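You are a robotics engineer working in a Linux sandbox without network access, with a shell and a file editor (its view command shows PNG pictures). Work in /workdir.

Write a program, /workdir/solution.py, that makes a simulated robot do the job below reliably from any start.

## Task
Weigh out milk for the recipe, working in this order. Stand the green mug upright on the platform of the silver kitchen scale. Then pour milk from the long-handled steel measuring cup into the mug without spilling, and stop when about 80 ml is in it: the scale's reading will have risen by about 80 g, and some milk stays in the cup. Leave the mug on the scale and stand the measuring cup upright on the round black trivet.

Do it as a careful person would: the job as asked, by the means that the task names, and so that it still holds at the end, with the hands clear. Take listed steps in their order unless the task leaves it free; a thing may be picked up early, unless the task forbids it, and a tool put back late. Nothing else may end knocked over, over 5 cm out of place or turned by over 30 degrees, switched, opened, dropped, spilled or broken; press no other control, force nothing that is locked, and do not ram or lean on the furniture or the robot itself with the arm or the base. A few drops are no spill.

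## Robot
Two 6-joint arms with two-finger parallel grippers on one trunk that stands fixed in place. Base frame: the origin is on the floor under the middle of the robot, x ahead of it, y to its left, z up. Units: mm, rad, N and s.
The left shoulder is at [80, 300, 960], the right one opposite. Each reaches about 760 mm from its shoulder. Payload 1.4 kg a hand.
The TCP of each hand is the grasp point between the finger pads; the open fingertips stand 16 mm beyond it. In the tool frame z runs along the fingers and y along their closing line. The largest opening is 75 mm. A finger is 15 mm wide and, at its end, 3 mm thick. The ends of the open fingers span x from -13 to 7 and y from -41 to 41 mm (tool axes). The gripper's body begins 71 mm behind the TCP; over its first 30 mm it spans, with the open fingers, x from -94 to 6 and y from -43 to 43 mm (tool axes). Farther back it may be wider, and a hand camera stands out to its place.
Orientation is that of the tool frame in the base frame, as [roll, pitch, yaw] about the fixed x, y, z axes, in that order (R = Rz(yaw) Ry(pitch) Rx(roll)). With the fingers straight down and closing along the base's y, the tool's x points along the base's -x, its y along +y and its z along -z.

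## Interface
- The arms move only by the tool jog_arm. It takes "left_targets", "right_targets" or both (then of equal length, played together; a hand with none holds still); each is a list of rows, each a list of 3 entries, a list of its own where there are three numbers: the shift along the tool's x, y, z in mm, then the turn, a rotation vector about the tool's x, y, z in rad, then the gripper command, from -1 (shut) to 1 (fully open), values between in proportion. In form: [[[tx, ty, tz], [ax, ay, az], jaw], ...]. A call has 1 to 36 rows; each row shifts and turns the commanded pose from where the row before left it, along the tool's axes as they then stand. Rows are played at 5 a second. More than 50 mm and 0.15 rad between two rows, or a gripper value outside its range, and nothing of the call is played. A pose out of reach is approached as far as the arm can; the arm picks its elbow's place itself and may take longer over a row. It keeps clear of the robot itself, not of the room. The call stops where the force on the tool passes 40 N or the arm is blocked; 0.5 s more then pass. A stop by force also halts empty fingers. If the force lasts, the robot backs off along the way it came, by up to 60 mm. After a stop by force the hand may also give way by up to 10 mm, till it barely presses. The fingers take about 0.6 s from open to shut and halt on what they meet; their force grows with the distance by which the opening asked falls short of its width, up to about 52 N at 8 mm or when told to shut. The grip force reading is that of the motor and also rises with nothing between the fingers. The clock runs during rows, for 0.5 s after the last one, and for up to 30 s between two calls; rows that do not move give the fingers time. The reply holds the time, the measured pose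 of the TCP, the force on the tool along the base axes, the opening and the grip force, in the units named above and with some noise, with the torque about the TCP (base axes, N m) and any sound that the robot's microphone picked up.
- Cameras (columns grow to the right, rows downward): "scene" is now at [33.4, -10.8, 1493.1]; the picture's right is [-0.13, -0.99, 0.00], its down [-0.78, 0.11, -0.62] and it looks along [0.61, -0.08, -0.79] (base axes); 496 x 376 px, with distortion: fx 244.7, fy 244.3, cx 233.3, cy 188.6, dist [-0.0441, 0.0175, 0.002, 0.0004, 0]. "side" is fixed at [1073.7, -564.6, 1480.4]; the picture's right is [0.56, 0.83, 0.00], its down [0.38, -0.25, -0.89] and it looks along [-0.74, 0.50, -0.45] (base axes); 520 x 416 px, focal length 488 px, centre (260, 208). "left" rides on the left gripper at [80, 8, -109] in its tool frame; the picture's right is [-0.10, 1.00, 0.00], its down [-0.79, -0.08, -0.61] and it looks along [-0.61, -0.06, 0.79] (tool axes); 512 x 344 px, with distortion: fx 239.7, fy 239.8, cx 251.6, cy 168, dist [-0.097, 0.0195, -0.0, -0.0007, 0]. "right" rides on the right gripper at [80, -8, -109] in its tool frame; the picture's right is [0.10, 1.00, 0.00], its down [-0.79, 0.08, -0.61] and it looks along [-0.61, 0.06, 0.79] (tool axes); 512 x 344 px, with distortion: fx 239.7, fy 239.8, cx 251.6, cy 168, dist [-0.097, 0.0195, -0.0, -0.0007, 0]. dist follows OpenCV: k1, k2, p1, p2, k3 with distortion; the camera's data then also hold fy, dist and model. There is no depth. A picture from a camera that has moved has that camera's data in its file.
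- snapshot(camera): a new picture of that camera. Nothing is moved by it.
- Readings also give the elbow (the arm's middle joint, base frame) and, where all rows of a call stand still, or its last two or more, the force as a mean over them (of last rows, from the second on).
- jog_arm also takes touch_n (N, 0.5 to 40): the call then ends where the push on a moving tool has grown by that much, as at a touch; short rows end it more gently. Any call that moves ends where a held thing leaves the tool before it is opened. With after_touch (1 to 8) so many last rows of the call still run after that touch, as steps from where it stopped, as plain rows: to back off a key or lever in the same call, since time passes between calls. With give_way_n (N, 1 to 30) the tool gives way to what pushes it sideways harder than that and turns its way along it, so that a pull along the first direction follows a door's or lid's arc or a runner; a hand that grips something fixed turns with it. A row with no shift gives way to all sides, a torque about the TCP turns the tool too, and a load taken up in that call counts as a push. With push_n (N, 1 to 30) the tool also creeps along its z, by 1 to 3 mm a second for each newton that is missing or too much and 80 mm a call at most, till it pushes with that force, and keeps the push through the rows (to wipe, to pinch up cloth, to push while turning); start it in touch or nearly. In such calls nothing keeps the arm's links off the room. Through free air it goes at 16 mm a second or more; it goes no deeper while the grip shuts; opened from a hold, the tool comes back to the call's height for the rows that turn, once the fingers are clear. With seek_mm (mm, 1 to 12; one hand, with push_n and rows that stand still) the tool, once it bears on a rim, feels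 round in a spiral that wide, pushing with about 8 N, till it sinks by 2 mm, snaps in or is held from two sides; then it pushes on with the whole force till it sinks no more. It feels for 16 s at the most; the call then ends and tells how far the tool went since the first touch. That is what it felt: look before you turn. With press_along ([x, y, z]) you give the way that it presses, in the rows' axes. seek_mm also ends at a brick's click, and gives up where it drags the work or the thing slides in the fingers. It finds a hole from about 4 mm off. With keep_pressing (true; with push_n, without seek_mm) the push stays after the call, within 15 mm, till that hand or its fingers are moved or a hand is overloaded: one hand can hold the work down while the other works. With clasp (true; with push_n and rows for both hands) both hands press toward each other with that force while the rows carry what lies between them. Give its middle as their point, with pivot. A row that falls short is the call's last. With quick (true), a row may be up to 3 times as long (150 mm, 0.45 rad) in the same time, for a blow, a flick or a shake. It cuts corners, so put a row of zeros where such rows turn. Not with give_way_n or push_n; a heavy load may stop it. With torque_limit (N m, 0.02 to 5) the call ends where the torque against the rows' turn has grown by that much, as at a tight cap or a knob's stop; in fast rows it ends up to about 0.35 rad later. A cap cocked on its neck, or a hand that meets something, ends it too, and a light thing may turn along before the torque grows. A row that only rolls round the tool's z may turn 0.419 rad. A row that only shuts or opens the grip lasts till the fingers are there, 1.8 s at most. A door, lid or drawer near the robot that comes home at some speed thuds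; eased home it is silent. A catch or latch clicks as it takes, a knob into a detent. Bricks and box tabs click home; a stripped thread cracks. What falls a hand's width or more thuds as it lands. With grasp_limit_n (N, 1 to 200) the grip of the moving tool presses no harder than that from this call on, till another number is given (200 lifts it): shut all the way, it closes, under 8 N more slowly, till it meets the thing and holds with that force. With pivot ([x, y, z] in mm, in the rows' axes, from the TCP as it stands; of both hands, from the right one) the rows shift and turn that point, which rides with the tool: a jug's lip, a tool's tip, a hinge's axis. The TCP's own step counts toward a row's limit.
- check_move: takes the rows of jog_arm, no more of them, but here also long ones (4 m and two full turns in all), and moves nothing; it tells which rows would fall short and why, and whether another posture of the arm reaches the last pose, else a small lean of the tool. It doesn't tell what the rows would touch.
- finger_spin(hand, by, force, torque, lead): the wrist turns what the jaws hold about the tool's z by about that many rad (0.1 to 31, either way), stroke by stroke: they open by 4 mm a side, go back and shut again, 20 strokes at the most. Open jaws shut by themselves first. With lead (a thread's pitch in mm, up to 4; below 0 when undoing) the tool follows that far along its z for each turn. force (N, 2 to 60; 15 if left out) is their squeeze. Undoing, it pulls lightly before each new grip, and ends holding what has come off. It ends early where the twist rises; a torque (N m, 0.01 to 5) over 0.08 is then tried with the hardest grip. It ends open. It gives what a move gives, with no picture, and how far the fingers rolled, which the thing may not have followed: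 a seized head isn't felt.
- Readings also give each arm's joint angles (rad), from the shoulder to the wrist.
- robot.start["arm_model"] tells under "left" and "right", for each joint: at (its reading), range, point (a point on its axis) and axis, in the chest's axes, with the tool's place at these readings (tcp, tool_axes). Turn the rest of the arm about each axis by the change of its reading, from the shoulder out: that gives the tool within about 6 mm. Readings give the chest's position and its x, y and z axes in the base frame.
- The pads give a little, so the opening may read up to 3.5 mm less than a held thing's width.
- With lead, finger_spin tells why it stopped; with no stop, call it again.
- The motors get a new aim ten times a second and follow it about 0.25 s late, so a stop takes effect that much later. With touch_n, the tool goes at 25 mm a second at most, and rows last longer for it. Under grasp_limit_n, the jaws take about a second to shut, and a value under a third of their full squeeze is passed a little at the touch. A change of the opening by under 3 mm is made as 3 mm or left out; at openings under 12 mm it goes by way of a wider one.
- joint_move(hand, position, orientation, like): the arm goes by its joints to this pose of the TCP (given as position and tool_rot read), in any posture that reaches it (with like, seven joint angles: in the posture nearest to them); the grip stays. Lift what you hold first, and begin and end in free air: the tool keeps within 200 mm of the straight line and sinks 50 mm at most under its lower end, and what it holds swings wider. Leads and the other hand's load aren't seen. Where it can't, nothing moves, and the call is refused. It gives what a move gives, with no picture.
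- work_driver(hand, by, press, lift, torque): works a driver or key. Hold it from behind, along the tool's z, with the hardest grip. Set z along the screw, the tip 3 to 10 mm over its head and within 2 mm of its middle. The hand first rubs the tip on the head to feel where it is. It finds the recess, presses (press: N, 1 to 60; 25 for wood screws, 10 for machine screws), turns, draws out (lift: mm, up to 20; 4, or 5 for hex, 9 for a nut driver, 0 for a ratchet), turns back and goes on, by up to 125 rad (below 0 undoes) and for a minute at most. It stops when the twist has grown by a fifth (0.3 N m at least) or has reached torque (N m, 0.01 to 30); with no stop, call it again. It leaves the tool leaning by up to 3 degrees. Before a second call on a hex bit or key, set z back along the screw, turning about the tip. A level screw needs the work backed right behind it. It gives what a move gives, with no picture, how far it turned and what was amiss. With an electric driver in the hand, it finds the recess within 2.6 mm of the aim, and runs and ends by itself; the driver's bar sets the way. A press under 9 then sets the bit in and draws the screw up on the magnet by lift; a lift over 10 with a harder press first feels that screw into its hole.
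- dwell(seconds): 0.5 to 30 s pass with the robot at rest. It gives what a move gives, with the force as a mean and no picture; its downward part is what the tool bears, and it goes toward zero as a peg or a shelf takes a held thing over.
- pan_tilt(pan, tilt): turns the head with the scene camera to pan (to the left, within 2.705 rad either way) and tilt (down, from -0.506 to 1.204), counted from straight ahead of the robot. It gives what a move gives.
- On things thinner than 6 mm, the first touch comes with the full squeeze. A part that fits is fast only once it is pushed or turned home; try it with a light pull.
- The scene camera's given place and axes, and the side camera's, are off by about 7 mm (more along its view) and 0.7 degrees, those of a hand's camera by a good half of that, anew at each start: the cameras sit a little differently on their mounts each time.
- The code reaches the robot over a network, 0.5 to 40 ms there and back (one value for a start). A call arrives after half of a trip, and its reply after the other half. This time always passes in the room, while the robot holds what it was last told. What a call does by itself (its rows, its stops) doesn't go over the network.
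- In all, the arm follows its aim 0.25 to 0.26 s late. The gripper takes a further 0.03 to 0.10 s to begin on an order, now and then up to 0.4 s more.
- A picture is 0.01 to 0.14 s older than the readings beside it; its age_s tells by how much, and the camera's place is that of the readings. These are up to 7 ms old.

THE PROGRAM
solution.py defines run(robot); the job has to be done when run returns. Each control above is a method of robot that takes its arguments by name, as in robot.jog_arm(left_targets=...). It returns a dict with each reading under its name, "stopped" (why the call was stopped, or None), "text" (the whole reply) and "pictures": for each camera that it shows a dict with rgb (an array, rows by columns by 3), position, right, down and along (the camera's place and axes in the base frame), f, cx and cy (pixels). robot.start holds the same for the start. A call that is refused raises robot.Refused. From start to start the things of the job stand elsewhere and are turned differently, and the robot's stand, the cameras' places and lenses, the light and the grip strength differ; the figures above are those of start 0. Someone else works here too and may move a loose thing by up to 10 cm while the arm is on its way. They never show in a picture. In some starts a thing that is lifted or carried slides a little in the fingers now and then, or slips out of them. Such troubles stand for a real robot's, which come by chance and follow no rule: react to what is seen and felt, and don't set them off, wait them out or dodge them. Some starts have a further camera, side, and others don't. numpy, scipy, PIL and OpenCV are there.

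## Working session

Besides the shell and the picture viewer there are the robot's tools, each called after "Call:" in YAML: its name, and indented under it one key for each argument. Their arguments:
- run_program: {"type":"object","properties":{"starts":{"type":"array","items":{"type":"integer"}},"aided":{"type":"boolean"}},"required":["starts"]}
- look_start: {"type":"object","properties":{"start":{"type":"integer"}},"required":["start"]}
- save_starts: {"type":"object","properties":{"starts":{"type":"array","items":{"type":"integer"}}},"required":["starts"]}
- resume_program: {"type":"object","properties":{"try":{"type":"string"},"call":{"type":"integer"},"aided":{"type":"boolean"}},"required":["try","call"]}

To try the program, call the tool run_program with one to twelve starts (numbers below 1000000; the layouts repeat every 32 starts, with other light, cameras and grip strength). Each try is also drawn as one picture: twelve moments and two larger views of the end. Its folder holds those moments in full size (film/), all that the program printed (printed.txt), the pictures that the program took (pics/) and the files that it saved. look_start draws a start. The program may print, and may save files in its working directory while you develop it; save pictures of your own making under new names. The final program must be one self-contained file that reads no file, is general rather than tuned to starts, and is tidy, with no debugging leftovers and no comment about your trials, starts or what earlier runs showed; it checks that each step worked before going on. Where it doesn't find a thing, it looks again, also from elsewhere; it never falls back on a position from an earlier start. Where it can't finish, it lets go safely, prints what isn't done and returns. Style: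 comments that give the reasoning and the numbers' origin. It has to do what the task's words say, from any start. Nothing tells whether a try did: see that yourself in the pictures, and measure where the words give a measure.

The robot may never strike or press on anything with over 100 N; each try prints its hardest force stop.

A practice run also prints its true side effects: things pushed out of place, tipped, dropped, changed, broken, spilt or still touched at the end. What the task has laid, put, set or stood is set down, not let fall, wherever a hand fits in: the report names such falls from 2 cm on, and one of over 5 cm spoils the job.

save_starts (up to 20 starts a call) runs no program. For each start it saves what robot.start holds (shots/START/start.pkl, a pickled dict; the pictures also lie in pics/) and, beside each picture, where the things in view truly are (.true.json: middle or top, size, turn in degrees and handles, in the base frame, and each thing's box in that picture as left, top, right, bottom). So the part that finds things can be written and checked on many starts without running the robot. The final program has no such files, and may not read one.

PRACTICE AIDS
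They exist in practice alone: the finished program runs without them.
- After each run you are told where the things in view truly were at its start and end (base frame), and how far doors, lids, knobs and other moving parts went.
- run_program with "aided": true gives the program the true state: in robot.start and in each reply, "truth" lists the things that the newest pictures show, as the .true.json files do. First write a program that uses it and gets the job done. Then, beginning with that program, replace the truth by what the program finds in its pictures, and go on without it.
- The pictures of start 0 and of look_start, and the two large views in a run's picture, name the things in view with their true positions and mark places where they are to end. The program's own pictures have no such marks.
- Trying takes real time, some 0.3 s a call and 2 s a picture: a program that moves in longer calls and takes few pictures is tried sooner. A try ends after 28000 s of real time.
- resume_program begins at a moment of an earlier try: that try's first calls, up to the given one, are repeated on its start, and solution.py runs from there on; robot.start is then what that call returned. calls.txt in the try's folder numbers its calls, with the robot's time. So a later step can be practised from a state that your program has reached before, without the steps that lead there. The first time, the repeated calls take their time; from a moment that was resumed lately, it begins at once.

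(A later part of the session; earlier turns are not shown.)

View /workdir/start0/pics/000_scene.png

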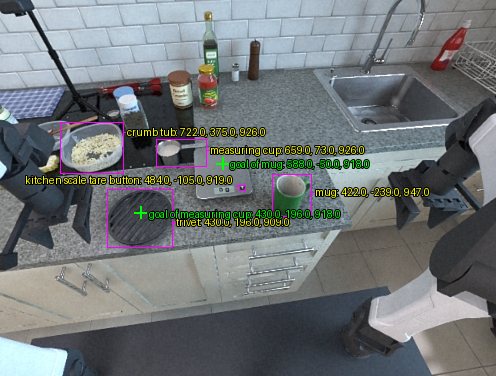

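View /workdir/dev/m0.png

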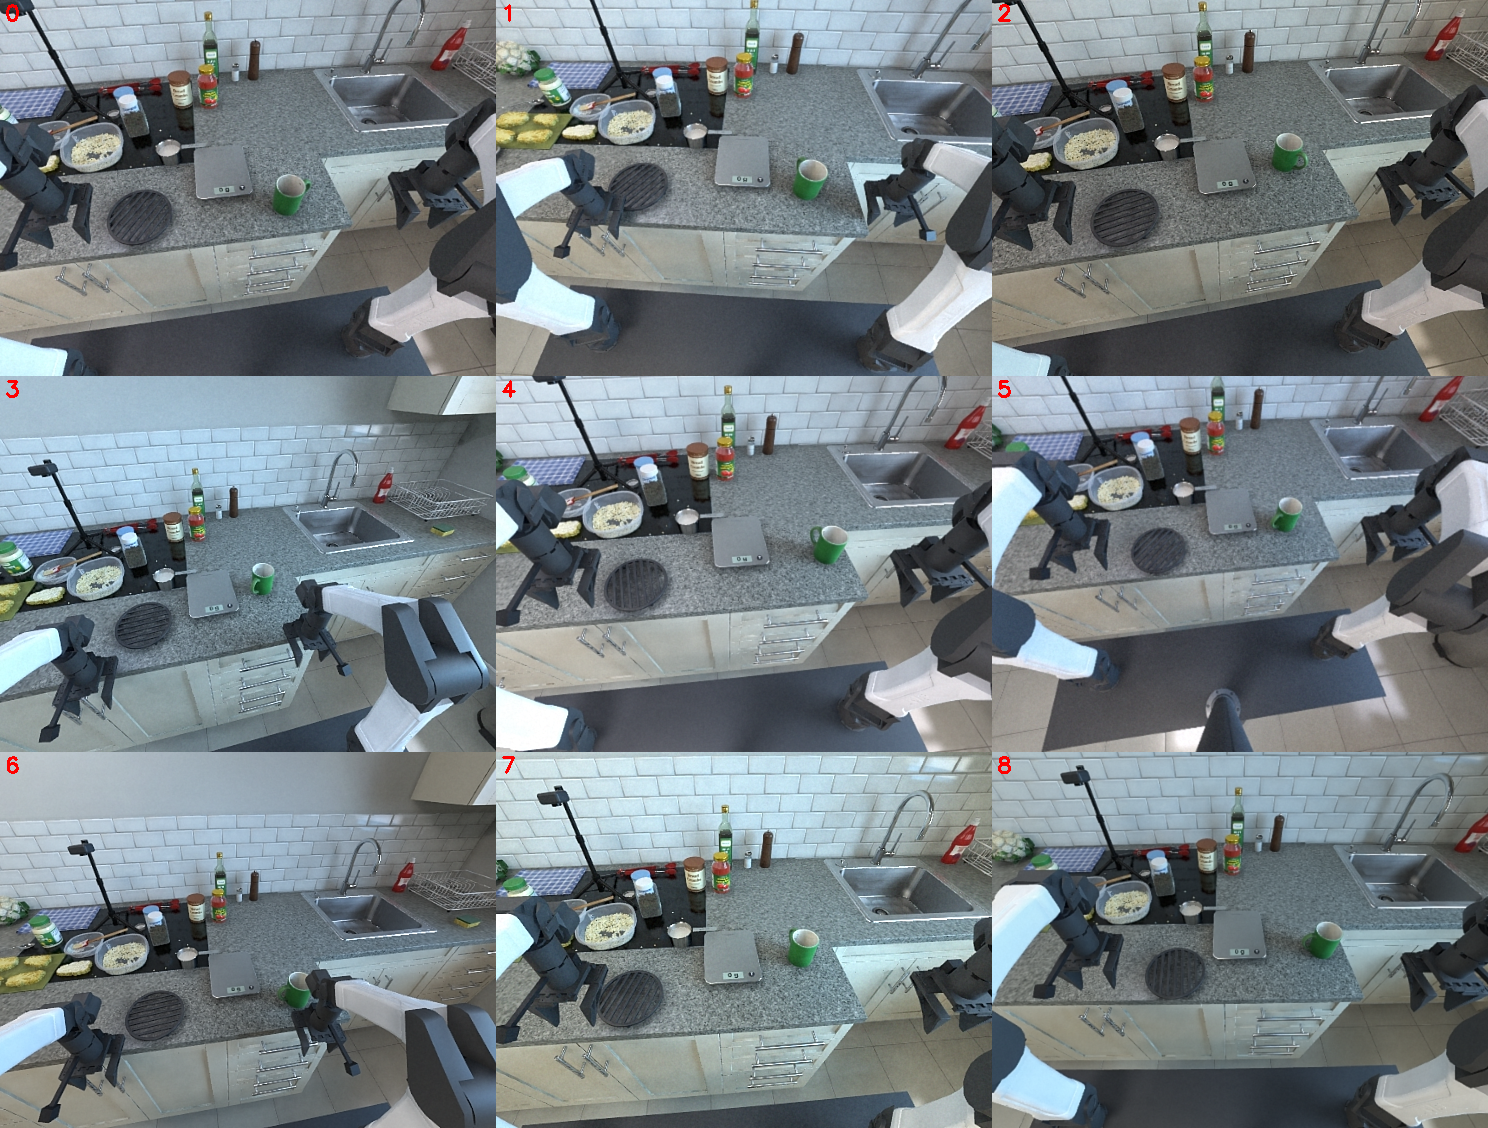

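```bash
cd /workdir && cat dev/summ.py && python3 dev/summ.py && python3 -c "
import pickle
r=pickle.load(open('shots/0/start.pkl','rb'))
print(r['arm_model'])
import json
for t in json.load(open('shots/0/pics/000_scene.true.json')): print(t)
" ; ls shots/0/pics
```

```text
import pickle, json, glob, numpy as np, sys
for i in range(32):
    s=pickle.load(open(f'shots/{i}/start.pkl','rb'))
    T={}
    for f in glob.glob(f'shots/{i}/pics/*.true.json'):
        for t in json.load(open(f))['things']:
            T[t['name']+('_top' if 'top' in t else '')]=t
    print(i, list(s['pictures']), 'L',s['left_position'],'R',s['right_position'], 'chest',s['chest position'],'cam',s['pictures']['scene']['position'], s['head pan, tilt'], s['pictures']['scene']['f'], s['pictures']['scene']['rgb'].shape, s['pictures']['left']['f'])
    for k,t in T.items():
        if k=='trivet_top': continue
        print('    ',k,t.get('centre',t.get('top')),t.get('size'),t.get('yaw'),t.get('handles',''))
0 ['scene', 'right', 'left', 'side'] L [305.6, 300.0, 1032.6] R [237.2, -463.0, 1034.9] chest [-0.0, -0.0, 960.0] cam [  33.4  -10.8 1493.1] [-0.134, 0.906] 244.7 (376, 496, 3) 239.7
     mug [422.0, -239.0, 947.0] [116.0, 78.0, 95.0] -71.0 [[439.0, -290.0, 955.0]]
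     kitchen scale pan_top [588.0, -50.0, 918.0] [146.0, 140.0] -90.0 
     measuring cup [659.0, 73.0, 926.0] [165.0, 78.0, 52.0] -90.0 [[659.0, 24.0, 950.0]]
     trivet [430.0, 196.0, 909.0] [180.0, 180.0, 18.0] 146.0 
     crumb tub [722.0, 375.0, 926.0] [202.0, 216.0, 52.0] -73.0 
     kitchen scale tare button [484.0, -105.0, 919.0] None None [[484.0, -105.0, 921.0]]
1 ['scene', 'right', 'left', 'side'] L [290.5, 377.1, 890.5] R [375.5, -407.5, 885.8] chest [0.0, -0.0, 959.9] cam [  31.6    4.8 1490.1] [0.061, 0.944] 238.9 (376, 496, 3) 239.7
     mug [483.0, -186.0, 947.0] [116.0, 78.0, 95.0] 17.0 [[534.0, -169.0, 955.0]]
     kitchen scale pan_top [588.0, 0.0, 918.0] [146.0, 140.0] -90.0 
     measuring cup [659.0, 123.0, 926.0] [165.0, 78.0, 52.0] -90.0 [[659.0, 74.0, 950.0]]
     trivet [449.0, 315.0, 909.0] [180.0, 180.0, 18.0] -35.0 
     top right drawer unit drawer [559.0, -150.0, 781.0] None None [[312.0, -150.0, 797.0]]
     kitchen scale tare button [484.0, -55.0, 919.0] None None [[484.0, -55.0, 921.0]]
     second right drawer unit drawer [559.0, -150.0, 637.0] None None [[312.0, -150.0, 653.0]]
     right base cupboard door [359.0, 251.0, 511.0] None None [[312.0, 414.0, 747.0]]
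     crumb tub [722.0, 425.0, 926.0] [202.0, 216.0, 52.0] -73.0 
2 ['scene', 'right', 'left', 'side'] L [306.4, 300.0, 1033.1] R [236.4, -463.2, 1034.4] chest [-0.2, -0.1, 960.1] cam [  32.8  -13.7 1492.9] [-0.173, 0.909] 251.5 (376, 496, 3) 239.7
     mug [535.0, -306.0, 947.0] [116.0, 78.0, 95.0] -148.0 [[490.0, -334.0, 955.0]]
     kitchen scale pan_top [588.0, -100.0, 918.0] [146.0, 140.0] -90.0 
     measuring cup [659.0, 23.0, 926.0] [165.0, 78.0, 52.0] -90.0 [[659.0, -26.0, 950.0]]
     trivet [426.0, 190.0, 909.0] [180.0, 180.0, 18.0] 103.0 
     kitchen scale tare button [484.0, -155.0, 919.0] None None [[484.0, -155.0, 921.0]]
     crumb tub [722.0, 325.0, 926.0] [202.0, 216.0, 52.0] -73.0 
3 ['scene', 'right', 'left', 'side'] L [307.8, 300.3, 884.8] R [306.2, -300.2, 884.3] chest [-0.0, 0.1, 960.0] cam [  45.9  -19.7 1510.5] [-0.211, 0.684] 224.7 (376, 496, 3) 239.7
     mug [595.0, -231.0, 947.0] [116.0, 78.0, 95.0] 131.0 [[560.0, -190.0, 955.0]]
     kitchen scale pan_top [638.0, -50.0, 918.0] [146.0, 140.0] -90.0 
     measuring cup [709.0, 73.0, 926.0] [165.0, 78.0, 52.0] -90.0 [[709.0, 24.0, 950.0]]
     trivet [525.0, 183.0, 909.0] [180.0, 180.0, 18.0] -85.0 
     kitchen scale tare button [534.0, -105.0, 919.0] None None [[534.0, -105.0, 921.0]]
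     top right drawer unit drawer [609.0, -200.0, 781.0] None None [[362.0, -200.0, 797.0]]
     right base cupboard door [409.0, 201.0, 511.0] None None [[362.0, 364.0, 747.0]]
     kitchen scale [620.0, -50.0, 909.0] [170.0, 220.0, 18.0] -90.0 
     second right drawer unit drawer [609.0, -200.0, 637.0] None None [[362.0, -200.0, 653.0]]
4 ['scene', 'right', 'left', 'side'] L [305.9, 299.5, 1032.8] R [237.1, -462.2, 1034.1] chest [0.0, 0.1, 960.1] cam [  33.1   -7.7 1492.1] [-0.098, 0.92] 238.5 (376, 496, 3) 239.7
     mug [503.0, -361.0, 947.0] [116.0, 78.0, 95.0] 34.0 [[548.0, -331.0, 955.0]]
     kitchen scale pan_top [588.0, -100.0, 918.0] [146.0, 140.0] -90.0 
     measuring cup [659.0, 23.0, 926.0] [165.0, 78.0, 52.0] -90.0 [[659.0, -26.0, 950.0]]
     trivet [429.0, 214.0, 909.0] [180.0, 180.0, 18.0] -167.0 
     kitchen scale tare button [484.0, -155.0, 919.0] None None [[484.0, -155.0, 921.0]]
     crumb tub [722.0, 325.0, 926.0] [202.0, 216.0, 52.0] -73.0 
5 ['scene', 'right', 'left', 'side'] L [306.5, 300.1, 1032.8] R [237.8, -461.2, 1033.8] chest [0.0, -0.0, 959.9] cam [  22.8   -9.3 1481.3] [-0.134, 1.065] 208.4 (376, 496, 3) 239.7
     mug [481.0, -274.0, 947.0] [116.0, 78.0, 95.0] 118.0 [[455.0, -227.0, 955.0]]
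     kitchen scale pan_top [588.0, -100.0, 918.0] [146.0, 140.0] -90.0 
     measuring cup [659.0, 23.0, 926.0] [165.0, 78.0, 52.0] -90.0 [[659.0, -26.0, 950.0]]
     trivet [423.0, 159.0, 909.0] [180.0, 180.0, 18.0] -39.0 
     kitchen scale tare button [484.0, -155.0, 919.0] None None [[484.0, -155.0, 921.0]]
     crumb tub [722.0, 325.0, 926.0] [202.0, 216.0, 52.0] -73.0 
6 ['scene', 'right', 'left', 'side'] L [306.0, 297.9, 885.6] R [302.8, -302.8, 884.5] chest [-0.1, 0.0, 960.0] cam [  46.   -14.2 1515.2] [-0.154, 0.653] 218.6 (376, 496, 3) 239.7
     mug [473.0, -280.0, 947.0] [116.0, 78.0, 95.0] 98.0 [[465.0, -227.0, 955.0]]
     kitchen scale pan_top [638.0, -100.0, 918.0] [146.0, 140.0] -90.0 
     measuring cup [709.0, 23.0, 926.0] [165.0, 78.0, 52.0] -90.0 [[709.0, -26.0, 950.0]]
     trivet [480.0, 167.0, 909.0] [180.0, 180.0, 18.0] -83.0 
     kitchen scale tare button [534.0, -155.0, 919.0] None None [[534.0, -155.0, 921.0]]
     top right drawer unit drawer [609.0, -250.0, 781.0] None None [[362.0, -250.0, 797.0]]
     kitchen scale [620.0, -100.0, 909.0] [170.0, 220.0, 18.0] -90.0 
     second right drawer unit drawer [609.0, -250.0, 637.0] None None [[362.0, -250.0, 653.0]]
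     right base cupboard door [409.0, 151.0, 511.0] None None [[362.0, 314.0, 747.0]]
7 ['scene', 'right', 'left', 'side'] L [306.1, 300.0, 1033.4] R [236.6, -462.8, 1034.3] chest [-0.1, -0.0, 960.1] cam [  41.    -6.5 1503.5] [-0.073, 0.784] 244.6 (376, 496, 3) 239.7
     mug [565.0, -266.0, 947.0] [116.0, 78.0, 95.0] 16.0 [[617.0, -252.0, 955.0]]
     kitchen scale pan_top [588.0, -50.0, 918.0] [146.0, 140.0] -90.0 
     measuring cup [659.0, 73.0, 926.0] [165.0, 78.0, 52.0] -90.0 [[659.0, 24.0, 950.0]]
     trivet [436.0, 242.0, 909.0] [180.0, 180.0, 18.0] 163.0 
     crumb tub [722.0, 375.0, 926.0] [202.0, 216.0, 52.0] -73.0 
8 ['scene', 'right', 'left', 'side'] L [306.2, 299.5, 1033.0] R [238.0, -462.4, 1034.3] chest [-0.1, -0.2, 959.9] cam [ 3.7400e+01 -1.4000e+00  1.4974e+03] [-0.016, 0.853] 231.9 (376, 496, 3) 239.7
     mug [499.0, -300.0, 947.0] [116.0, 78.0, 95.0] 95.0 [[494.0, -247.0, 955.0]]
     kitchen scale pan_top [588.0, -50.0, 918.0] [146.0, 140.0] -90.0 
     measuring cup [659.0, 73.0, 926.0] [165.0, 78.0, 52.0] -90.0 [[659.0, 24.0, 950.0]]
     trivet [416.0, 146.0, 909.0] [180.0, 180.0, 18.0] -175.0 
     crumb tub [722.0, 375.0, 926.0] [202.0, 216.0, 52.0] -73.0 
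     kitchen scale tare button [484.0, -105.0, 919.0] None None [[484.0, -105.0, 921.0]]
9 ['scene', 'right', 'left', 'side'] L [307.0, 302.3, 1032.8] R [238.1, -461.7, 1034.1] chest [-0.1, -0.0, 960.0] cam [  31.6    4.7 1490. ] [0.059, 0.944] 241.4 (376, 496, 3) 239.7
     mug [386.0, -253.0, 947.0] [116.0, 78.0, 95.0] 177.0 [[333.0, -251.0, 955.0]]
     kitchen scale pan_top [588.0, -50.0, 918.0] [146.0, 140.0] -90.0 
     measuring cup [659.0, 73.0, 926.0] [165.0, 78.0, 52.0] -90.0 [[659.0, 24.0, 950.0]]
     trivet [448.0, 181.0, 909.0] [180.0, 180.0, 18.0] -158.0 
     crumb tub [722.0, 375.0, 926.0] [202.0, 216.0, 52.0] -73.0 
     kitchen scale tare button [484.0, -105.0, 919.0] None None [[484.0, -105.0, 921.0]]
10 ['scene', 'right', 'left', 'side'] L [307.3, 300.5, 881.2] R [304.0, -299.8, 884.5] chest [-0.2, -0.1, 960.0] cam [  38.1    5.9 1498.9] [0.07, 0.836] 201.3 (376, 496, 3) 239.7
     mug [550.0, -336.0, 947.0] [116.0, 78.0, 95.0] 9.0 [[603.0, -328.0, 955.0]]
     kitchen scale pan_top [638.0, -100.0, 918.0] [146.0, 140.0] -90.0 
     measuring cup [709.0, 23.0, 926.0] [165.0, 78.0, 52.0] -90.0 [[709.0, -26.0, 950.0]]
     trivet [470.0, 192.0, 909.0] [180.0, 180.0, 18.0] -46.0 
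     kitchen scale tare button [534.0, -155.0, 919.0] None None [[534.0, -155.0, 921.0]]
     top right drawer unit drawer [609.0, -250.0, 781.0] None None [[362.0, -250.0, 797.0]]
     kitchen scale [620.0, -100.0, 909.0] [170.0, 220.0, 18.0] -90.0 
     second right drawer unit drawer [609.0, -250.0, 637.0] None None [[362.0, -250.0, 653.0]]
     right base cupboard door [409.0, 151.0, 511.0] None None [[362.0, 314.0, 747.0]]
11 ['scene', 'right', 'left', 'side'] L [306.0, 302.5, 884.1] R [305.4, -300.1, 884.1] chest [-0.2, 0.2, 960.0] cam [  32.2  -30.  1498. ] [-0.367, 0.846] 216.3 (376, 496, 3) 239.7
     mug [492.0, -288.0, 947.0] [116.0, 78.0, 95.0] -40.0 [[533.0, -323.0, 955.0]]
     kitchen scale pan_top [638.0, -100.0, 918.0] [146.0, 140.0] -90.0 
     measuring cup [709.0, 23.0, 926.0] [165.0, 78.0, 52.0] -90.0 [[709.0, -26.0, 950.0]]
     trivet [500.0, 121.0, 909.0] [180.0, 180.0, 18.0] -171.0 
     kitchen scale tare button [534.0, -155.0, 919.0] None None [[534.0, -155.0, 921.0]]
     top right drawer unit drawer [609.0, -250.0, 781.0] None None [[362.0, -250.0, 797.0]]
     kitchen scale [620.0, -100.0, 909.0] [170.0, 220.0, 18.0] -90.0 
     second right drawer unit drawer [609.0, -250.0, 637.0] None None [[362.0, -250.0, 653.0]]
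     right base cupboard door [409.0, 151.0, 511.0] None None [[362.0, 314.0, 747.0]]
12 ['scene', 'right', 'left', 'side'] L [305.6, 302.3, 884.9] R [302.6, -298.9, 884.7] chest [-0.0, 0.1, 960.0] cam [  38.8   -9.4 1500.4] [-0.112, 0.819] 211.9 (376, 496, 3) 239.7
     mug [578.0, -277.0, 947.0] [116.0, 78.0, 95.0] -81.0 [[586.0, -330.0, 955.0]]
     kitchen scale pan_top [638.0, -100.0, 918.0] [146.0, 140.0] -90.0 
     measuring cup [709.0, 23.0, 926.0] [165.0, 78.0, 52.0] -90.0 [[709.0, -26.0, 950.0]]
     kitchen scale tare button [534.0, -155.0, 919.0] None None [[534.0, -155.0, 921.0]]
     trivet [496.0, 103.0, 909.0] [180.0, 180.0, 18.0] 90.0 
     top right drawer unit drawer [609.0, -250.0, 781.0] None None [[362.0, -250.0, 797.0]]
     kitchen scale [620.0, -100.0, 909.0] [170.0, 220.0, 18.0] -90.0 
     second right drawer unit drawer [609.0, -250.0, 637.0] None None [[362.0, -250.0, 653.0]]
     right base cupboard door [409.0, 151.0, 511.0] None None [[362.0, 314.0, 747.0]]
13 ['scene', 'right', 'left', 'side'] L [236.6, 462.6, 1034.3] R [235.6, -458.7, 1034.8] chest [0.1, -0.0, 959.9] cam [  30.9  -12.1 1490.3] [-0.157, 0.942] 269.4 (376, 496, 3) 239.7
     mug [522.0, -343.0, 947.0] [116.0, 78.0, 95.0] 105.0 [[508.0, -291.0, 955.0]]
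     kitchen scale pan_top [588.0, -50.0, 918.0] [146.0, 140.0] -90.0 
     measuring cup [659.0, 73.0, 926.0] [165.0, 78.0, 52.0] -90.0 [[659.0, 24.0, 950.0]]
     trivet [424.0, 200.0, 909.0] [180.0, 180.0, 18.0] -9.0 
14 ['scene', 'right', 'left', 'side'] L [305.5, 300.1, 887.5] R [307.8, -299.8, 884.8] chest [-0.0, -0.0, 960.1] cam [  46.9   -9.4 1515.5] [-0.101, 0.649] 227.2 (376, 496, 3) 239.7
     mug [466.0, -226.0, 947.0] [116.0, 78.0, 95.0] 79.0 [[477.0, -174.0, 955.0]]
     kitchen scale pan_top [638.0, -50.0, 918.0] [146.0, 140.0] -90.0 
     measuring cup [709.0, 73.0, 926.0] [165.0, 78.0, 52.0] -90.0 [[709.0, 24.0, 950.0]]
     trivet [496.0, 227.0, 909.0] [180.0, 180.0, 18.0] 175.0 
     kitchen scale tare button [534.0, -105.0, 919.0] None None [[534.0, -105.0, 921.0]]
     top right drawer unit drawer [609.0, -200.0, 781.0] None None [[362.0, -200.0, 797.0]]
     kitchen scale [620.0, -50.0, 909.0] [170.0, 220.0, 18.0] -90.0 
     second right drawer unit drawer [609.0, -200.0, 637.0] None None [[362.0, -200.0, 653.0]]
     right base cupboard door [409.0, 201.0, 511.0] None None [[362.0, 364.0, 747.0]]
15 ['scene', 'right', 'left', 'side'] L [306.4, 299.9, 885.1] R [306.5, -302.4, 884.7] chest [-0.2, 0.1, 959.8] cam [  31.7   -1.8 1489.9] [-0.023, 0.946] 230.2 (376, 496, 3) 239.7
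     mug [569.0, -312.0, 947.0] [116.0, 78.0, 95.0] 140.0 [[528.0, -277.0, 955.0]]
     kitchen scale pan_top [638.0, -100.0, 918.0] [146.0, 140.0] -90.0 
     measuring cup [709.0, 23.0, 926.0] [165.0, 78.0, 52.0] -90.0 [[709.0, -26.0, 950.0]]
     trivet [469.0, 215.0, 909.0] [180.0, 180.0, 18.0] -123.0 
     kitchen scale tare button [534.0, -155.0, 919.0] None None [[534.0, -155.0, 921.0]]
     top right drawer unit drawer [609.0, -250.0, 781.0] None None [[362.0, -250.0, 797.0]]
     kitchen scale [620.0, -100.0, 909.0] [170.0, 220.0, 18.0] -90.0 
     second right drawer unit drawer [609.0, -250.0, 637.0] None None [[362.0, -250.0, 653.0]]
     right base cupboard door [409.0, 151.0, 511.0] None None [[362.0, 314.0, 747.0]]
16 ['scene', 'right', 'left', 'side'] L [236.7, 462.8, 1034.4] R [380.6, -408.9, 885.9] chest [0.0, 0.1, 960.0] cam [  33.2    1.6 1491.8] [0.019, 0.923] 212.7 (376, 496, 3) 239.7
     mug [536.0, -238.0, 947.0] [116.0, 78.0, 95.0] 176.0 [[483.0, -234.0, 955.0]]
     kitchen scale pan_top [588.0, 50.0, 918.0] [146.0, 140.0] -90.0 
     measuring cup [659.0, 173.0, 926.0] [165.0, 78.0, 52.0] -90.0 [[659.0, 124.0, 950.0]]
     trivet [443.0, 321.0, 909.0] [180.0, 180.0, 18.0] 24.0 
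     top right drawer unit drawer [559.0, -100.0, 781.0] None None [[312.0, -100.0, 797.0]]
     kitchen scale tare button [484.0, -5.0, 919.0] None None [[484.0, -5.0, 921.0]]
     second right drawer unit drawer [559.0, -100.0, 637.0] None None [[312.0, -100.0, 653.0]]
17 ['scene', 'right', 'left', 'side'] L [303.3, 300.0, 1032.4] R [237.9, -461.5, 1034.1] chest [-0.0, -0.0, 959.9] cam [  22.9  -20.4 1483.6] [-0.288, 1.031] 223.2 (376, 496, 3) 239.7
     mug [396.0, -221.0, 947.0] [116.0, 78.0, 95.0] 112.0 [[376.0, -172.0, 955.0]]
     kitchen scale pan_top [588.0, -50.0, 918.0] [146.0, 140.0] -90.0 
     measuring cup [659.0, 73.0, 926.0] [165.0, 78.0, 52.0] -90.0 [[659.0, 24.0, 950.0]]
     trivet [431.0, 182.0, 909.0] [180.0, 180.0, 18.0] -84.0 
     crumb tub [722.0, 375.0, 926.0] [202.0, 216.0, 52.0] -73.0 
18 ['scene', 'right', 'left', 'side'] L [305.9, 301.9, 1033.2] R [237.8, -461.6, 1034.1] chest [0.2, -0.1, 960.0] cam [  26.4  -12.  1485.1] [-0.164, 1.011] 256.8 (376, 496, 3) 239.7
     mug [476.0, -336.0, 947.0] [116.0, 78.0, 95.0] -63.0 [[501.0, -384.0, 955.0]]
     kitchen scale pan_top [588.0, -50.0, 918.0] [146.0, 140.0] -90.0 
     measuring cup [659.0, 73.0, 926.0] [165.0, 78.0, 52.0] -90.0 [[659.0, 24.0, 950.0]]
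     trivet [457.0, 217.0, 909.0] [180.0, 180.0, 18.0] 168.0 
     crumb tub [722.0, 375.0, 926.0] [202.0, 216.0, 52.0] -73.0 
     kitchen scale tare button [484.0, -105.0, 919.0] None None [[484.0, -105.0, 921.0]]
19 ['scene', 'right', 'left', 'side'] L [306.4, 299.0, 884.4] R [305.9, -298.2, 884.4] chest [0.2, 0.1, 960.0] cam [  37.2   13.9 1499. ] [0.166, 0.834] 205.8 (376, 496, 3) 239.7
     mug [449.0, -174.0, 947.0] [116.0, 78.0, 95.0] 99.0 [[441.0, -121.0, 955.0]]
     kitchen scale pan_top [638.0, -50.0, 918.0] [146.0, 140.0] -90.0 
     measuring cup [709.0, 73.0, 926.0] [165.0, 78.0, 52.0] -90.0 [[709.0, 24.0, 950.0]]
     trivet [498.0, 184.0, 909.0] [180.0, 180.0, 18.0] 22.0 
     kitchen scale tare button [534.0, -105.0, 919.0] None None [[534.0, -105.0, 921.0]]
     top right drawer unit drawer [609.0, -200.0, 781.0] None None [[362.0, -200.0, 797.0]]
     right base cupboard door [409.0, 201.0, 511.0] None None [[362.0, 364.0, 747.0]]
     kitchen scale [620.0, -50.0, 909.0] [170.0, 220.0, 18.0] -90.0 
     second right drawer unit drawer [609.0, -200.0, 637.0] None None [[362.0, -200.0, 653.0]]
20 ['scene', 'right', 'left', 'side'] L [302.8, 300.6, 1032.4] R [237.2, -463.8, 1035.0] chest [0.2, 0.2, 960.1] cam [  40.6   13.2 1504.2] [0.152, 0.775] 225.2 (376, 496, 3) 239.7
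     mug [535.0, -193.0, 947.0] [116.0, 78.0, 95.0] 177.0 [[482.0, -191.0, 955.0]]
     kitchen scale pan_top [588.0, -50.0, 918.0] [146.0, 140.0] -90.0 
     measuring cup [659.0, 73.0, 926.0] [165.0, 78.0, 52.0] -90.0 [[659.0, 24.0, 950.0]]
     trivet [473.0, 152.0, 909.0] [180.0, 180.0, 18.0] 175.0 
     crumb tub [722.0, 375.0, 926.0] [202.0, 216.0, 52.0] -73.0 
     kitchen scale tare button [484.0, -105.0, 919.0] None None [[484.0, -105.0, 921.0]]
21 ['scene', 'right', 'left', 'side'] L [306.0, 300.2, 1032.8] R [236.9, -463.4, 1034.8] chest [-0.1, 0.1, 960.0] cam [  40.1   -1.6 1501.6] [-0.019, 0.805] 224.8 (376, 496, 3) 239.7
     mug [504.0, -340.0, 947.0] [116.0, 78.0, 95.0] 100.0 [[494.0, -288.0, 955.0]]
     kitchen scale pan_top [588.0, -50.0, 918.0] [146.0, 140.0] -90.0 
     measuring cup [659.0, 73.0, 926.0] [165.0, 78.0, 52.0] -90.0 [[659.0, 24.0, 950.0]]
     trivet [468.0, 218.0, 909.0] [180.0, 180.0, 18.0] 90.0 
     crumb tub [722.0, 375.0, 926.0] [202.0, 216.0, 52.0] -73.0 
     kitchen scale tare button [484.0, -105.0, 919.0] None None [[484.0, -105.0, 921.0]]
22 ['scene', 'right', 'left', 'side'] L [306.0, 300.6, 1033.0] R [238.5, -461.5, 1034.2] chest [-0.3, -0.1, 959.8] cam [  43.     2.8 1506.7] [0.031, 0.747] 255.5 (376, 496, 3) 239.7
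     mug [423.0, -243.0, 947.0] [116.0, 78.0, 95.0] 99.0 [[415.0, -190.0, 955.0]]
     kitchen scale pan_top [588.0, -50.0, 918.0] [146.0, 140.0] -90.0 
     measuring cup [659.0, 73.0, 926.0] [165.0, 78.0, 52.0] -90.0 [[659.0, 24.0, 950.0]]
     trivet [467.0, 269.0, 909.0] [180.0, 180.0, 18.0] -176.0 
     crumb tub [722.0, 375.0, 926.0] [202.0, 216.0, 52.0] -73.0 
     kitchen scale tare button [484.0, -105.0, 919.0] None None [[484.0, -105.0, 921.0]]
23 ['scene', 'right', 'left', 'side'] L [305.5, 298.6, 1033.7] R [236.3, -462.5, 1034.0] chest [0.3, 0.1, 960.0] cam [  26.5  -24.7 1488.7] [-0.328, 0.963] 233.1 (376, 496, 3) 239.7
     mug [520.0, -359.0, 947.0] [116.0, 78.0, 95.0] 50.0 [[554.0, -318.0, 955.0]]
     kitchen scale pan_top [588.0, -100.0, 918.0] [146.0, 140.0] -90.0 
     measuring cup [659.0, 23.0, 926.0] [165.0, 78.0, 52.0] -90.0 [[659.0, -26.0, 950.0]]
     trivet [474.0, 109.0, 909.0] [180.0, 180.0, 18.0] 84.0 
     kitchen scale tare button [484.0, -155.0, 919.0] None None [[484.0, -155.0, 921.0]]
     crumb tub [722.0, 325.0, 926.0] [202.0, 216.0, 52.0] -73.0 
24 ['scene', 'right', 'left', 'side'] L [302.3, 302.2, 885.3] R [306.9, -297.8, 884.5] chest [-0.1, -0.0, 960.0] cam [  29.9  -11.9 1488.9] [-0.155, 0.96] 222.6 (376, 496, 3) 239.7
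     mug [519.0, -268.0, 947.0] [116.0, 78.0, 95.0] -165.0 [[467.0, -281.0, 955.0]]
     kitchen scale pan_top [638.0, -100.0, 918.0] [146.0, 140.0] -90.0 
     measuring cup [709.0, 23.0, 926.0] [165.0, 78.0, 52.0] -90.0 [[709.0, -26.0, 950.0]]
     trivet [524.0, 162.0, 909.0] [180.0, 180.0, 18.0] 96.0 
     kitchen scale tare button [534.0, -155.0, 919.0] None None [[534.0, -155.0, 921.0]]
     top right drawer unit drawer [609.0, -250.0, 781.0] None None [[362.0, -250.0, 797.0]]
     kitchen scale [620.0, -100.0, 909.0] [170.0, 220.0, 18.0] -90.0 
     second right drawer unit drawer [609.0, -250.0, 637.0] None None [[362.0, -250.0, 653.0]]
     right base cupboard door [409.0, 151.0, 511.0] None None [[362.0, 314.0, 747.0]]
25 ['scene', 'right', 'left', 'side'] L [306.3, 300.7, 1031.3] R [242.0, -464.6, 1034.0] chest [-0.1, -0.1, 960.0] cam [  27.3   -4.1 1485.2] [-0.058, 1.009] 245.4 (376, 496, 3) 239.7
     mug [405.0, -245.0, 947.0] [116.0, 78.0, 95.0] -106.0 [[390.0, -297.0, 955.0]]
     kitchen scale pan_top [588.0, -50.0, 918.0] [146.0, 140.0] -90.0 
     measuring cup [659.0, 73.0, 926.0] [165.0, 78.0, 52.0] -90.0 [[659.0, 24.0, 950.0]]
     trivet [471.0, 195.0, 909.0] [180.0, 180.0, 18.0] -171.0 
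     kitchen scale tare button [484.0, -105.0, 919.0] None None [[484.0, -105.0, 921.0]]
     crumb tub [722.0, 375.0, 926.0] [202.0, 216.0, 52.0] -73.0 
26 ['scene', 'right', 'left', 'side'] L [298.0, 243.8, 1033.9] R [238.6, -461.8, 1034.6] chest [-0.1, 0.2, 960.2] cam [  24.9  -24.3 1486.8] [-0.332, 0.988] 226.6 (376, 496, 3) 239.7
     mug [519.0, -388.0, 947.0] [116.0, 78.0, 95.0] -52.0 [[552.0, -430.0, 955.0]]
     kitchen scale pan_top [588.0, -100.0, 918.0] [146.0, 140.0] -90.0 
     measuring cup [659.0, 23.0, 926.0] [165.0, 78.0, 52.0] -90.0 [[659.0, -26.0, 950.0]]
     trivet [470.0, 155.0, 909.0] [180.0, 180.0, 18.0] -1.0 
     kitchen scale tare button [484.0, -155.0, 919.0] None None [[484.0, -155.0, 921.0]]
     crumb tub [722.0, 325.0, 926.0] [202.0, 216.0, 52.0] -73.0 
27 ['scene', 'right', 'left', 'side'] L [305.7, 300.5, 1032.3] R [237.8, -462.3, 1034.5] chest [-0.0, -0.1, 960.1] cam [  32.5    2.5 1491.1] [0.033, 0.932] 240.2 (376, 496, 3) 239.7
     mug [410.0, -250.0, 947.0] [116.0, 78.0, 95.0] 84.0 [[415.0, -197.0, 955.0]]
     kitchen scale pan_top [588.0, -50.0, 918.0] [146.0, 140.0] -90.0 
     measuring cup [659.0, 73.0, 926.0] [165.0, 78.0, 52.0] -90.0 [[659.0, 24.0, 950.0]]
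     trivet [416.0, 198.0, 909.0] [180.0, 180.0, 18.0] -153.0 
     crumb tub [722.0, 375.0, 926.0] [202.0, 216.0, 52.0] -73.0 
     kitchen scale tare button [484.0, -105.0, 919.0] None None [[484.0, -105.0, 921.0]]
28 ['scene', 'right', 'left', 'side'] L [305.1, 299.1, 1033.4] R [236.0, -463.3, 1034.8] chest [-0.1, 0.2, 959.9] cam [  31.5    3.1 1489.9] [0.04, 0.948] 247.8 (376, 496, 3) 239.7
     mug [492.0, -274.0, 947.0] [116.0, 78.0, 95.0] -166.0 [[440.0, -288.0, 955.0]]
     kitchen scale pan_top [588.0, -50.0, 918.0] [146.0, 140.0] -90.0 
     measuring cup [659.0, 73.0, 926.0] [165.0, 78.0, 52.0] -90.0 [[659.0, 24.0, 950.0]]
     trivet [429.0, 185.0, 909.0] [180.0, 180.0, 18.0] -153.0 
     crumb tub [722.0, 375.0, 926.0] [202.0, 216.0, 52.0] -73.0 
     kitchen scale tare button [484.0, -105.0, 919.0] None None [[484.0, -105.0, 921.0]]
29 ['scene', 'right', 'left', 'side'] L [306.0, 300.1, 1033.0] R [235.9, -459.3, 1034.0] chest [-0.2, -0.0, 960.0] cam [  38.1  -16.4 1500.9] [-0.194, 0.812] 208.9 (376, 496, 3) 239.7
     mug [537.0, -343.0, 947.0] [116.0, 78.0, 95.0] -126.0 [[505.0, -386.0, 955.0]]
     kitchen scale pan_top [588.0, -50.0, 918.0] [146.0, 140.0] -90.0 
     measuring cup [659.0, 73.0, 926.0] [165.0, 78.0, 52.0] -90.0 [[659.0, 24.0, 950.0]]
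     trivet [428.0, 254.0, 909.0] [180.0, 180.0, 18.0] -165.0 
     crumb tub [722.0, 375.0, 926.0] [202.0, 216.0, 52.0] -73.0 
30 ['scene', 'right', 'left', 'side'] L [237.4, 463.2, 1034.5] R [397.2, -302.7, 884.3] chest [-0.1, -0.2, 959.9] cam [  34.8   17.7 1496.5] [0.216, 0.866] 277.1 (376, 496, 3) 239.7
     mug [562.0, -93.0, 947.0] [116.0, 78.0, 95.0] 42.0 [[602.0, -57.0, 955.0]]
     kitchen scale pan_top [588.0, 150.0, 918.0] [146.0, 140.0] -90.0 
     measuring cup [659.0, 273.0, 926.0] [165.0, 78.0, 52.0] -90.0 [[659.0, 224.0, 950.0]]
     trivet [444.0, 355.0, 909.0] [180.0, 180.0, 18.0] 97.0 
     top right drawer unit drawer [559.0, 0.0, 781.0] None None [[312.0, 0.0, 797.0]]
     kitchen scale tare button [484.0, 95.0, 919.0] None None [[484.0, 95.0, 921.0]]
     second right drawer unit drawer [559.0, 0.0, 637.0] None None [[312.0, 0.0, 653.0]]
31 ['scene', 'right', 'left', 'side'] L [305.9, 302.2, 1033.0] R [236.6, -462.5, 1034.5] chest [-0.0, 0.1, 960.0] cam [  45.1    2.4 1510.6] [0.026, 0.703] 235.7 (376, 496, 3) 239.7
     mug [528.0, -280.0, 947.0] [116.0, 78.0, 95.0] 10.0 [[580.0, -271.0, 955.0]]
     kitchen scale pan_top [588.0, -50.0, 918.0] [146.0, 140.0] -90.0 
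     measuring cup [659.0, 73.0, 926.0] [165.0, 78.0, 52.0] -90.0 [[659.0, 24.0, 950.0]]
     trivet [461.0, 202.0, 909.0] [180.0, 180.0, 18.0] 8.0 
     crumb tub [722.0, 375.0, 926.0] [202.0, 216.0, 52.0] -73.0 
{'left': {'at': [-0.00541, 0.0857, 0.0, 1.52646, 1.53065, 1.56294, -0.00436], 'range': [[-2.58309, 3.01942], [-1.53589, 2.05949], [0.0, 0.0], [0.03491, 3.05433], [-1.53589, 1.53589], [0.03491, 3.10669], [-2.05949, 2.05949]], 'point': [[60.0, 300.0, -40.9], [80.0, 300.1, 0.0], [80.0, 300.1, 0.0], [102.6, 300.2, 263.0], [349.8, 301.6, 312.9], [389.3, 301.8, 238.8], [349.7, 301.3, 203.6]], 'axis': [[0.0, 0.0, -1.0], [-0.0055, 1.0, 0.0], [0.0, 0.0, 0.0], [-0.0055, 1.0, 0.0], [-0.0055, 1.0, 0.0], [1.0, 0.0055, -0.0011], [0.001, 0.0079, 1.0]], 'slides': [False, False, False, False, False, False, False], 'tcp': [305.6, 300.2, 72.6], 'tool_axes': [[-1.0, -0.0012, 0.001], [-0.0012, 1.0, -0.0079], [-0.001, -0.0079, -1.0]]}, 'right': {'at': [-0.63163, 0.02286, 0.0, 1.58354, 1.52751, 1.57708, -0.62989], 'range': [[-2.58309, 3.01942], [-1.53589, 2.05949], [0.0, 0.0], [0.03491, 3.05433], [-1.53589, 1.53589], [0.03491, 3.10669], [-2.05949, 2.05949]], 'point': [[60.0, -300.0, -40.9], [76.2, -311.8, 0.0], [76.2, -311.8, 0.0], [81.0, -315.4, 263.9], [280.4, -461.2, 315.2], [312.7, -484.9, 241.5], [280.9, -461.9, 205.9]], 'axis': [[0.0, 0.0, 1.0], [0.5904, 0.8071, 0.0], [0.0, 0.0, 0.0], [0.5904, 0.8071, 0.0], [0.5904, 0.8071, 0.0], [-0.8071, 0.5904, -0.0076], [0.0025, -0.0096, -1.0]], 'slides': [False, False, False, False, False, False, False], 'tcp': [237.2, -463.1, 74.8], 'tool_axes': [[-1.0, 0.0017, -0.0025], [0.0017, 1.0, -0.0096], [0.0025, -0.0096, -1.0]]}}
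time_s
things
000_left.json
000_left.png
000_left.true.json
000_right.json
000_right.png
000_right.true.json
000_scene.json
000_scene.png
000_scene.true.json
000_side.json
000_side.png
000_side.true.json
```

```bash
cd /workdir && cat > dev/t6.py <<'E'
import pickle,numpy as np
np.set_printoptions(precision=2,suppress=True,linewidth=200)
for d in ['005_start7','006_start0','006_start3','006_start12','006_start30']:
    print(d)
    L=pickle.load(open(f'runs/{d}/log.pkl','rb'))
    for e in L:
        if e[0]=='move':
            _,n,qc,qm,qb,r=e
            print(' ',n[0],'lag',np.degrees(qc-qm),' moved',np.degrees(qm-qb).round(0),' q',np.degrees(qm).round(0))
print(r['text'])
E
python3 dev/t6.py; fc-list | head; find / -name "*.ttf" -o -name "*.otf" 2>/dev/null | head -20
```

```text
005_start7
  r lag [ 0.46  0.04 -0.27 -0.58 -0.12  0.67]  moved [  5. -17.  -8. -10. -20.  10.]  q [-31. -16.  83.  78.  71. -25.]
  r lag [-0.03  0.4  -0.02 -0.6   0.05 -0.4 ]  moved [ 66.  43. -20. -33.  26. -57.]  q [ 35.  27.  63.  45.  97. -83.]
  r lag [-0.4  -1.1   1.04 -0.11  0.02  0.05]  moved [-15.  -5.   3.   3.   7.   7.]  q [ 20.  23.  66.  48. 104. -76.]
  r lag [-0.37 -0.72  0.43 -0.31 -0.66  0.45]  moved [-14. -13.  20.  -7.  -9.  79.]  q [ 6.  9. 86. 41. 94.  3.]
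  r lag [ 0.17 -0.31 -0.48  0.55 -0.11 -0.25]  moved [-37. -24.  -3.  36. -24. -28.]  q [-31. -15.  83.  77.  71. -24.]
  l lag [-0.11 -0.41 -0.48 -0.29  0.11  0.  ]  moved [ -0. -21.  -3. -15.  -1.   0.]  q [  0. -16.  84.  73.  90.   0.]
  l lag [ 0.38  0.89 -1.   -0.19  0.05  0.31]  moved [ 10.  54. -34. -31.  -4.  87.]  q [10. 38. 51. 42. 86. 87.]
  l lag [ 0.39 -0.37 -0.56  0.38  0.43  0.25]  moved [  2.   0.  17. -22.   1.   1.]  q [12. 38. 67. 21. 87. 88.]
  l lag [ 0.26 -0.18  0.58  0.66 -0.18  0.11]  moved [  0.  -3.  23. -37.   0.   1.]  q [ 12.  35.  91. -17.  87.  89.]
  l lag [ 0.39 -0.25  0.69  1.98 -0.25  0.09]  moved [ 0. -0.  1. -1.  0.  0.]  q [ 12.  35.  91. -17.  87.  89.]
  l lag [ 0.61 -0.24  0.66  3.31 -0.31  0.12]  moved [ 0. -0.  0.  0.  0.  0.]  q [ 12.  35.  91. -17.  87.  89.]
  l lag [ 0.55 -0.12  0.76  3.77 -0.93  0.14]  moved [ 0. -0. -0.  1.  1.  0.]  q [ 12.  35.  91. -16.  88.  89.]
  l lag [ 0.46  0.07  0.86  4.24 -1.42  0.04]  moved [ 0.  0.  0.  0. -0.  0.]  q [ 12.  35.  91. -16.  87.  89.]
  l lag [ 0.34 -0.61  0.23  0.83  0.29  0.17]  moved [  2. -21.   7.  14.   1.   1.]  q [14. 14. 98. -3. 89. 89.]
  l lag [ 0.29  0.45 -0.7   0.34 -0.08 -0.79]  moved [  8.   0. -15.  -5. -56. -89.]  q [22. 14. 83. -8. 32.  1.]
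  l lag [ 0.28  0.45 -0.58  0.34 -0.08 -0.79]  moved [ 0.  0. -0.  0.  0.  0.]  q [22. 14. 83. -8. 32.  1.]
  r lag [ 0.39 -0.22  0.61 -0.86 -0.11  0.29]  moved [  5. -27.  52. -79. -36. 114.]  q [-26. -42. 135.  -3.  34.  90.]
  r lag [ 0.02  0.02 -0.41 -0.59  0.21 -0.81]  moved [ 67.  23. -19.  -4.  66.   1.]  q [ 40. -19. 116.  -6. 100.  91.]
  l lag [-0.19  0.67 -0.21  0.15 -0.5   0.11]  moved [ -3.   9. -12.   2.  -3.  89.]  q [19. 23. 72. -5. 30. 90.]
006_start0
  l lag [ 0.07 -0.39  0.27  0.05  0.01 -0.08]  moved [-0. -6.  6. -0.  0.  0.]  q [-0. -1. 94. 87. 89. -0.]
  l lag [ 0.1  -0.13  0.33 -0.27  0.01 -0.05]  moved [-0.  0.  0. -0.  0. -0.]  q [-1. -1. 94. 87. 89. -0.]
  l lag [ 0.16 -0.16  0.2  -0.43  0.02  0.07]  moved [ 10. -22.   6. -33.   0.   0.]  q [ 10. -23. 100.  54.  90.  -0.]
  l lag [ 0.16 -0.16  0.2  -0.32  0.13  0.07]  moved [ 0.  0.  0. -0. -0.  0.]  q [ 10. -23. 100.  54.  90.  -0.]
  l lag [ 0.26  0.91 -0.78 -0.65 -0.27 -0.12]  moved [ 12.  44.  -7. -47. -11. -96.]  q [ 22.  21.  93.   7.  79. -96.]
  l lag [ 0.2   0.57  0.25 -0.18 -0.05  0.32]  moved [  0.   4.  10. -24.  -1.   1.]  q [ 22.  25. 103. -16.  78. -95.]
  l lag [ 0.29  0.93  0.33 -0.89 -0.06  0.32]  moved [  0.   5.   1. -10.   0.   1.]  q [ 22.  30. 104. -26.  78. -94.]
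006_start3
  l lag [ 0.09 -0.69  0.63 -0.48 -0.04  0.05]  moved [-0. -6.  6. -0.  0. -0.]  q [ -0.   2. 125.  53.  90.  -0.]
  l lag [-0.02  0.21 -1.02  0.62 -0.04  0.06]  moved [  0.  -4. -29.  33.   0.  -0.]  q [-0. -2. 96. 86. 90. -0.]
  l lag [ 0.03 -0.22  0.21 -0.33 -0.   -0.07]  moved [ 10. -22.   4. -32.  -0.   0.]  q [ 10. -23. 100.  54.  90.  -0.]
  l lag [ 0.03  0.07 -0.08 -0.16 -0.   -0.07]  moved [ 0. -0.  0. -0.  0.  0.]  q [ 10. -24. 100.  54.  90.  -0.]
  l lag [ 0.14  0.52 -0.85 -0.19 -0.3  -0.2 ]  moved [ 10.  56. -23. -41. -13. -97.]  q [ 20.  32.  77.  12.  77. -98.]
  l lag [ 0.02  0.53  0.52 -0.62 -0.45  0.53]  moved [  0.   2.  11. -23.  -1.   1.]  q [ 20.  34.  88. -10.  76. -96.]
  l lag [ 0.19  0.77  0.54 -0.78 -0.38  0.51]  moved [  0.   5.   1. -10.  -0.   1.]  q [ 20.  39.  89. -20.  76. -95.]
006_start12
  l lag [ 0.11 -0.54  0.38 -0.09  0.02 -0.08]  moved [-0. -6.  6. -1.  0.  0.]  q [ -0.   2. 125.  53.  90.  -0.]
  l lag [-0.04  0.4  -0.51  0.44  0.02 -0.12]  moved [  0.  -4. -30.  33.   0.   0.]  q [-0. -2. 95. 86. 90. -0.]
  l lag [ 0.02 -0.32  0.29 -0.43 -0.01 -0.08]  moved [ 10. -21.   4. -32.  -1.   0.]  q [ 10. -23. 100.  54.  90.  -0.]
  l lag [ 0.02 -0.21  0.18 -0.43 -0.01 -0.08]  moved [ 0. -0.  0.  0.  0.  0.]  q [ 10. -23. 100.  54.  90.  -0.]
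  l lag [ 0.09  0.83 -0.86  0.02 -0.48 -0.46]  moved [ 15.  60. -30. -40.  -8. -94.]  q [ 25.  36.  70.  14.  82. -94.]
  l lag [ 0.08  1.    0.04 -0.64 -0.4   0.2 ]  moved [  0.   2.  12. -22.  -1.   1.]  q [ 25.  38.  82.  -8.  81. -94.]
  l lag [ 0.18  1.01  0.1  -1.05 -0.15  0.11]  moved [ 0.  5.  0. -9. -0.  1.]  q [ 25.  43.  82. -17.  81. -93.]
006_start30
  l lag [-0.51 -0.34  0.06 -0.05 -0.14 -0.54]  moved [-4. -5.  5.  0.  0. -4.]  q [-40.  -3.  96.  88.  91. -40.]
  l lag [-0.32 -0.36  0.26 -0.17 -0.14 -0.12]  moved [ 0.  0.  1. -1.  0.  0.]  q [-39.  -3.  96.  87.  91. -40.]
  l lag [-0.08 -0.19  0.42 -0.52 -0.43 -0.08]  moved [ 49. -20.   3. -32.  -0.  39.]  q [ 10. -23.  99.  54.  90.  -0.]
  l lag [-0.31 -0.19  0.31 -0.29 -0.43 -0.14]  moved [ 0.  0.  0. -0.  0.  0.]  q [ 10. -23. 100.  54.  90.  -0.]
  l lag [-0.26  0.56 -0.58 -0.31 -0.44 -0.13]  moved [ -15.   39.   -1.  -41.  -34. -113.]  q [  -5.   16.   99.   13.   56. -113.]
  l lag [-0.16  0.45  0.87 -0.67 -0.17  0.46]  moved [ -0.   4.  11. -25.  -3.   5.]  q [  -6.   19.  109.  -11.   53. -108.]
  l lag [ 0.34  0.97  0.68 -0.9  -0.2   0.43]  moved [  1.   5.   3. -13.  -0.   3.]  q [  -5.   24.  112.  -24.   53. -105.]
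clock: 12.0
left_position: [623.4, 281.9, 988.8]
left_tool_rot: [1.876, -0.016, 0.965]
left_ft_force: [1.6, 1.5, 2.7]
left_wrist_torque: [0.04, 0.07, -0.01]
left_finger_gap: 26.0
left_grip_force: 0.0
left_joint angles: [-0.087, 0.419, 0.0, 1.957, -0.419, 0.922, -1.829]
left_elbow: [187.1, 310.9, 1201.0]
right_position: [397.2, -302.9, 884.3]
right_tool_rot: [-3.135, 0.002, 3.142]
right_ft_force: [-0.5, -0.3, -0.9]
right_wrist_torque: [0.02, 0.02, 0.03]
right_finger_gap: 75.0
right_grip_force: 0.1
right_joint angles: [-0.005, 0.468, 0.0, 1.628, 1.044, 1.578, -0.005]
right_elbow: [198.9, -301.1, 1196.1]
left joints allow a turn about the tool's z of: [0.175, -3.84]
chest position: [-0.1, -0.2, 959.9]
chest axes: [[1.0, 0.0, 0.0], [0.0, 1.0, 0.0], [0.0, 0.0, 1.0]]
head pan, tilt: [0.216, 0.866]
```

```bash
cd /workdir && ls runs/005_start7/pics runs/006_start3/pics && cat dev/tile.py && python3 dev/tile.py dev/a.png 1 3 runs/005_start7/pics/00[4-9]*.png runs/006_start3/pics/00[5-9]*_left.png
```

```text
runs/005_start7/pics:
000_left.json
000_left.png
000_right.json
000_right.png
000_scene.json
000_scene.png
000_side.json
000_side.png
004_right.json
004_right.png
005_right.json
005_right.png
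007_right.json
007_right.png
010_right.json
010_right.png
015_left.json
015_left.png
017_left.json
017_left.png
024_left.json
024_left.png
032_right.json
032_right.png
035_right.json
035_right.png

runs/006_start3/pics:
000_left.json
000_left.png
000_right.json
000_right.png
000_scene.json
000_scene.png
000_side.json
000_side.png
008_left.json
008_left.png
010_left.json
010_left.png
012_left.json
012_left.png
import sys, cv2, numpy as np, os
out=sys.argv[1]; sc=float(sys.argv[2]); nc=int(sys.argv[3]); ims=[]
for f in sys.argv[4:]:
    im=cv2.imread(f); im=cv2.resize(im,None,fx=sc,fy=sc,interpolation=cv2.INTER_CUBIC if sc>1 else cv2.INTER_AREA)
    cv2.putText(im,os.path.basename(f)[:-4],(5,16),0,0.5,(0,0,255),1); ims.append(im)
H=max(i.shape[0] for i in ims);W=max(i.shape[1] for i in ims)
ims=[np.pad(i,((0,H-i.shape[0]),(0,W-i.shape[1]),(0,0))) for i in ims]
while len(ims)%nc: ims.append(np.zeros_like(ims[0]))
cv2.imwrite(out,np.vstack([np.hstack(ims[k:k+nc]) for k in range(0,len(ims),nc)]))
```

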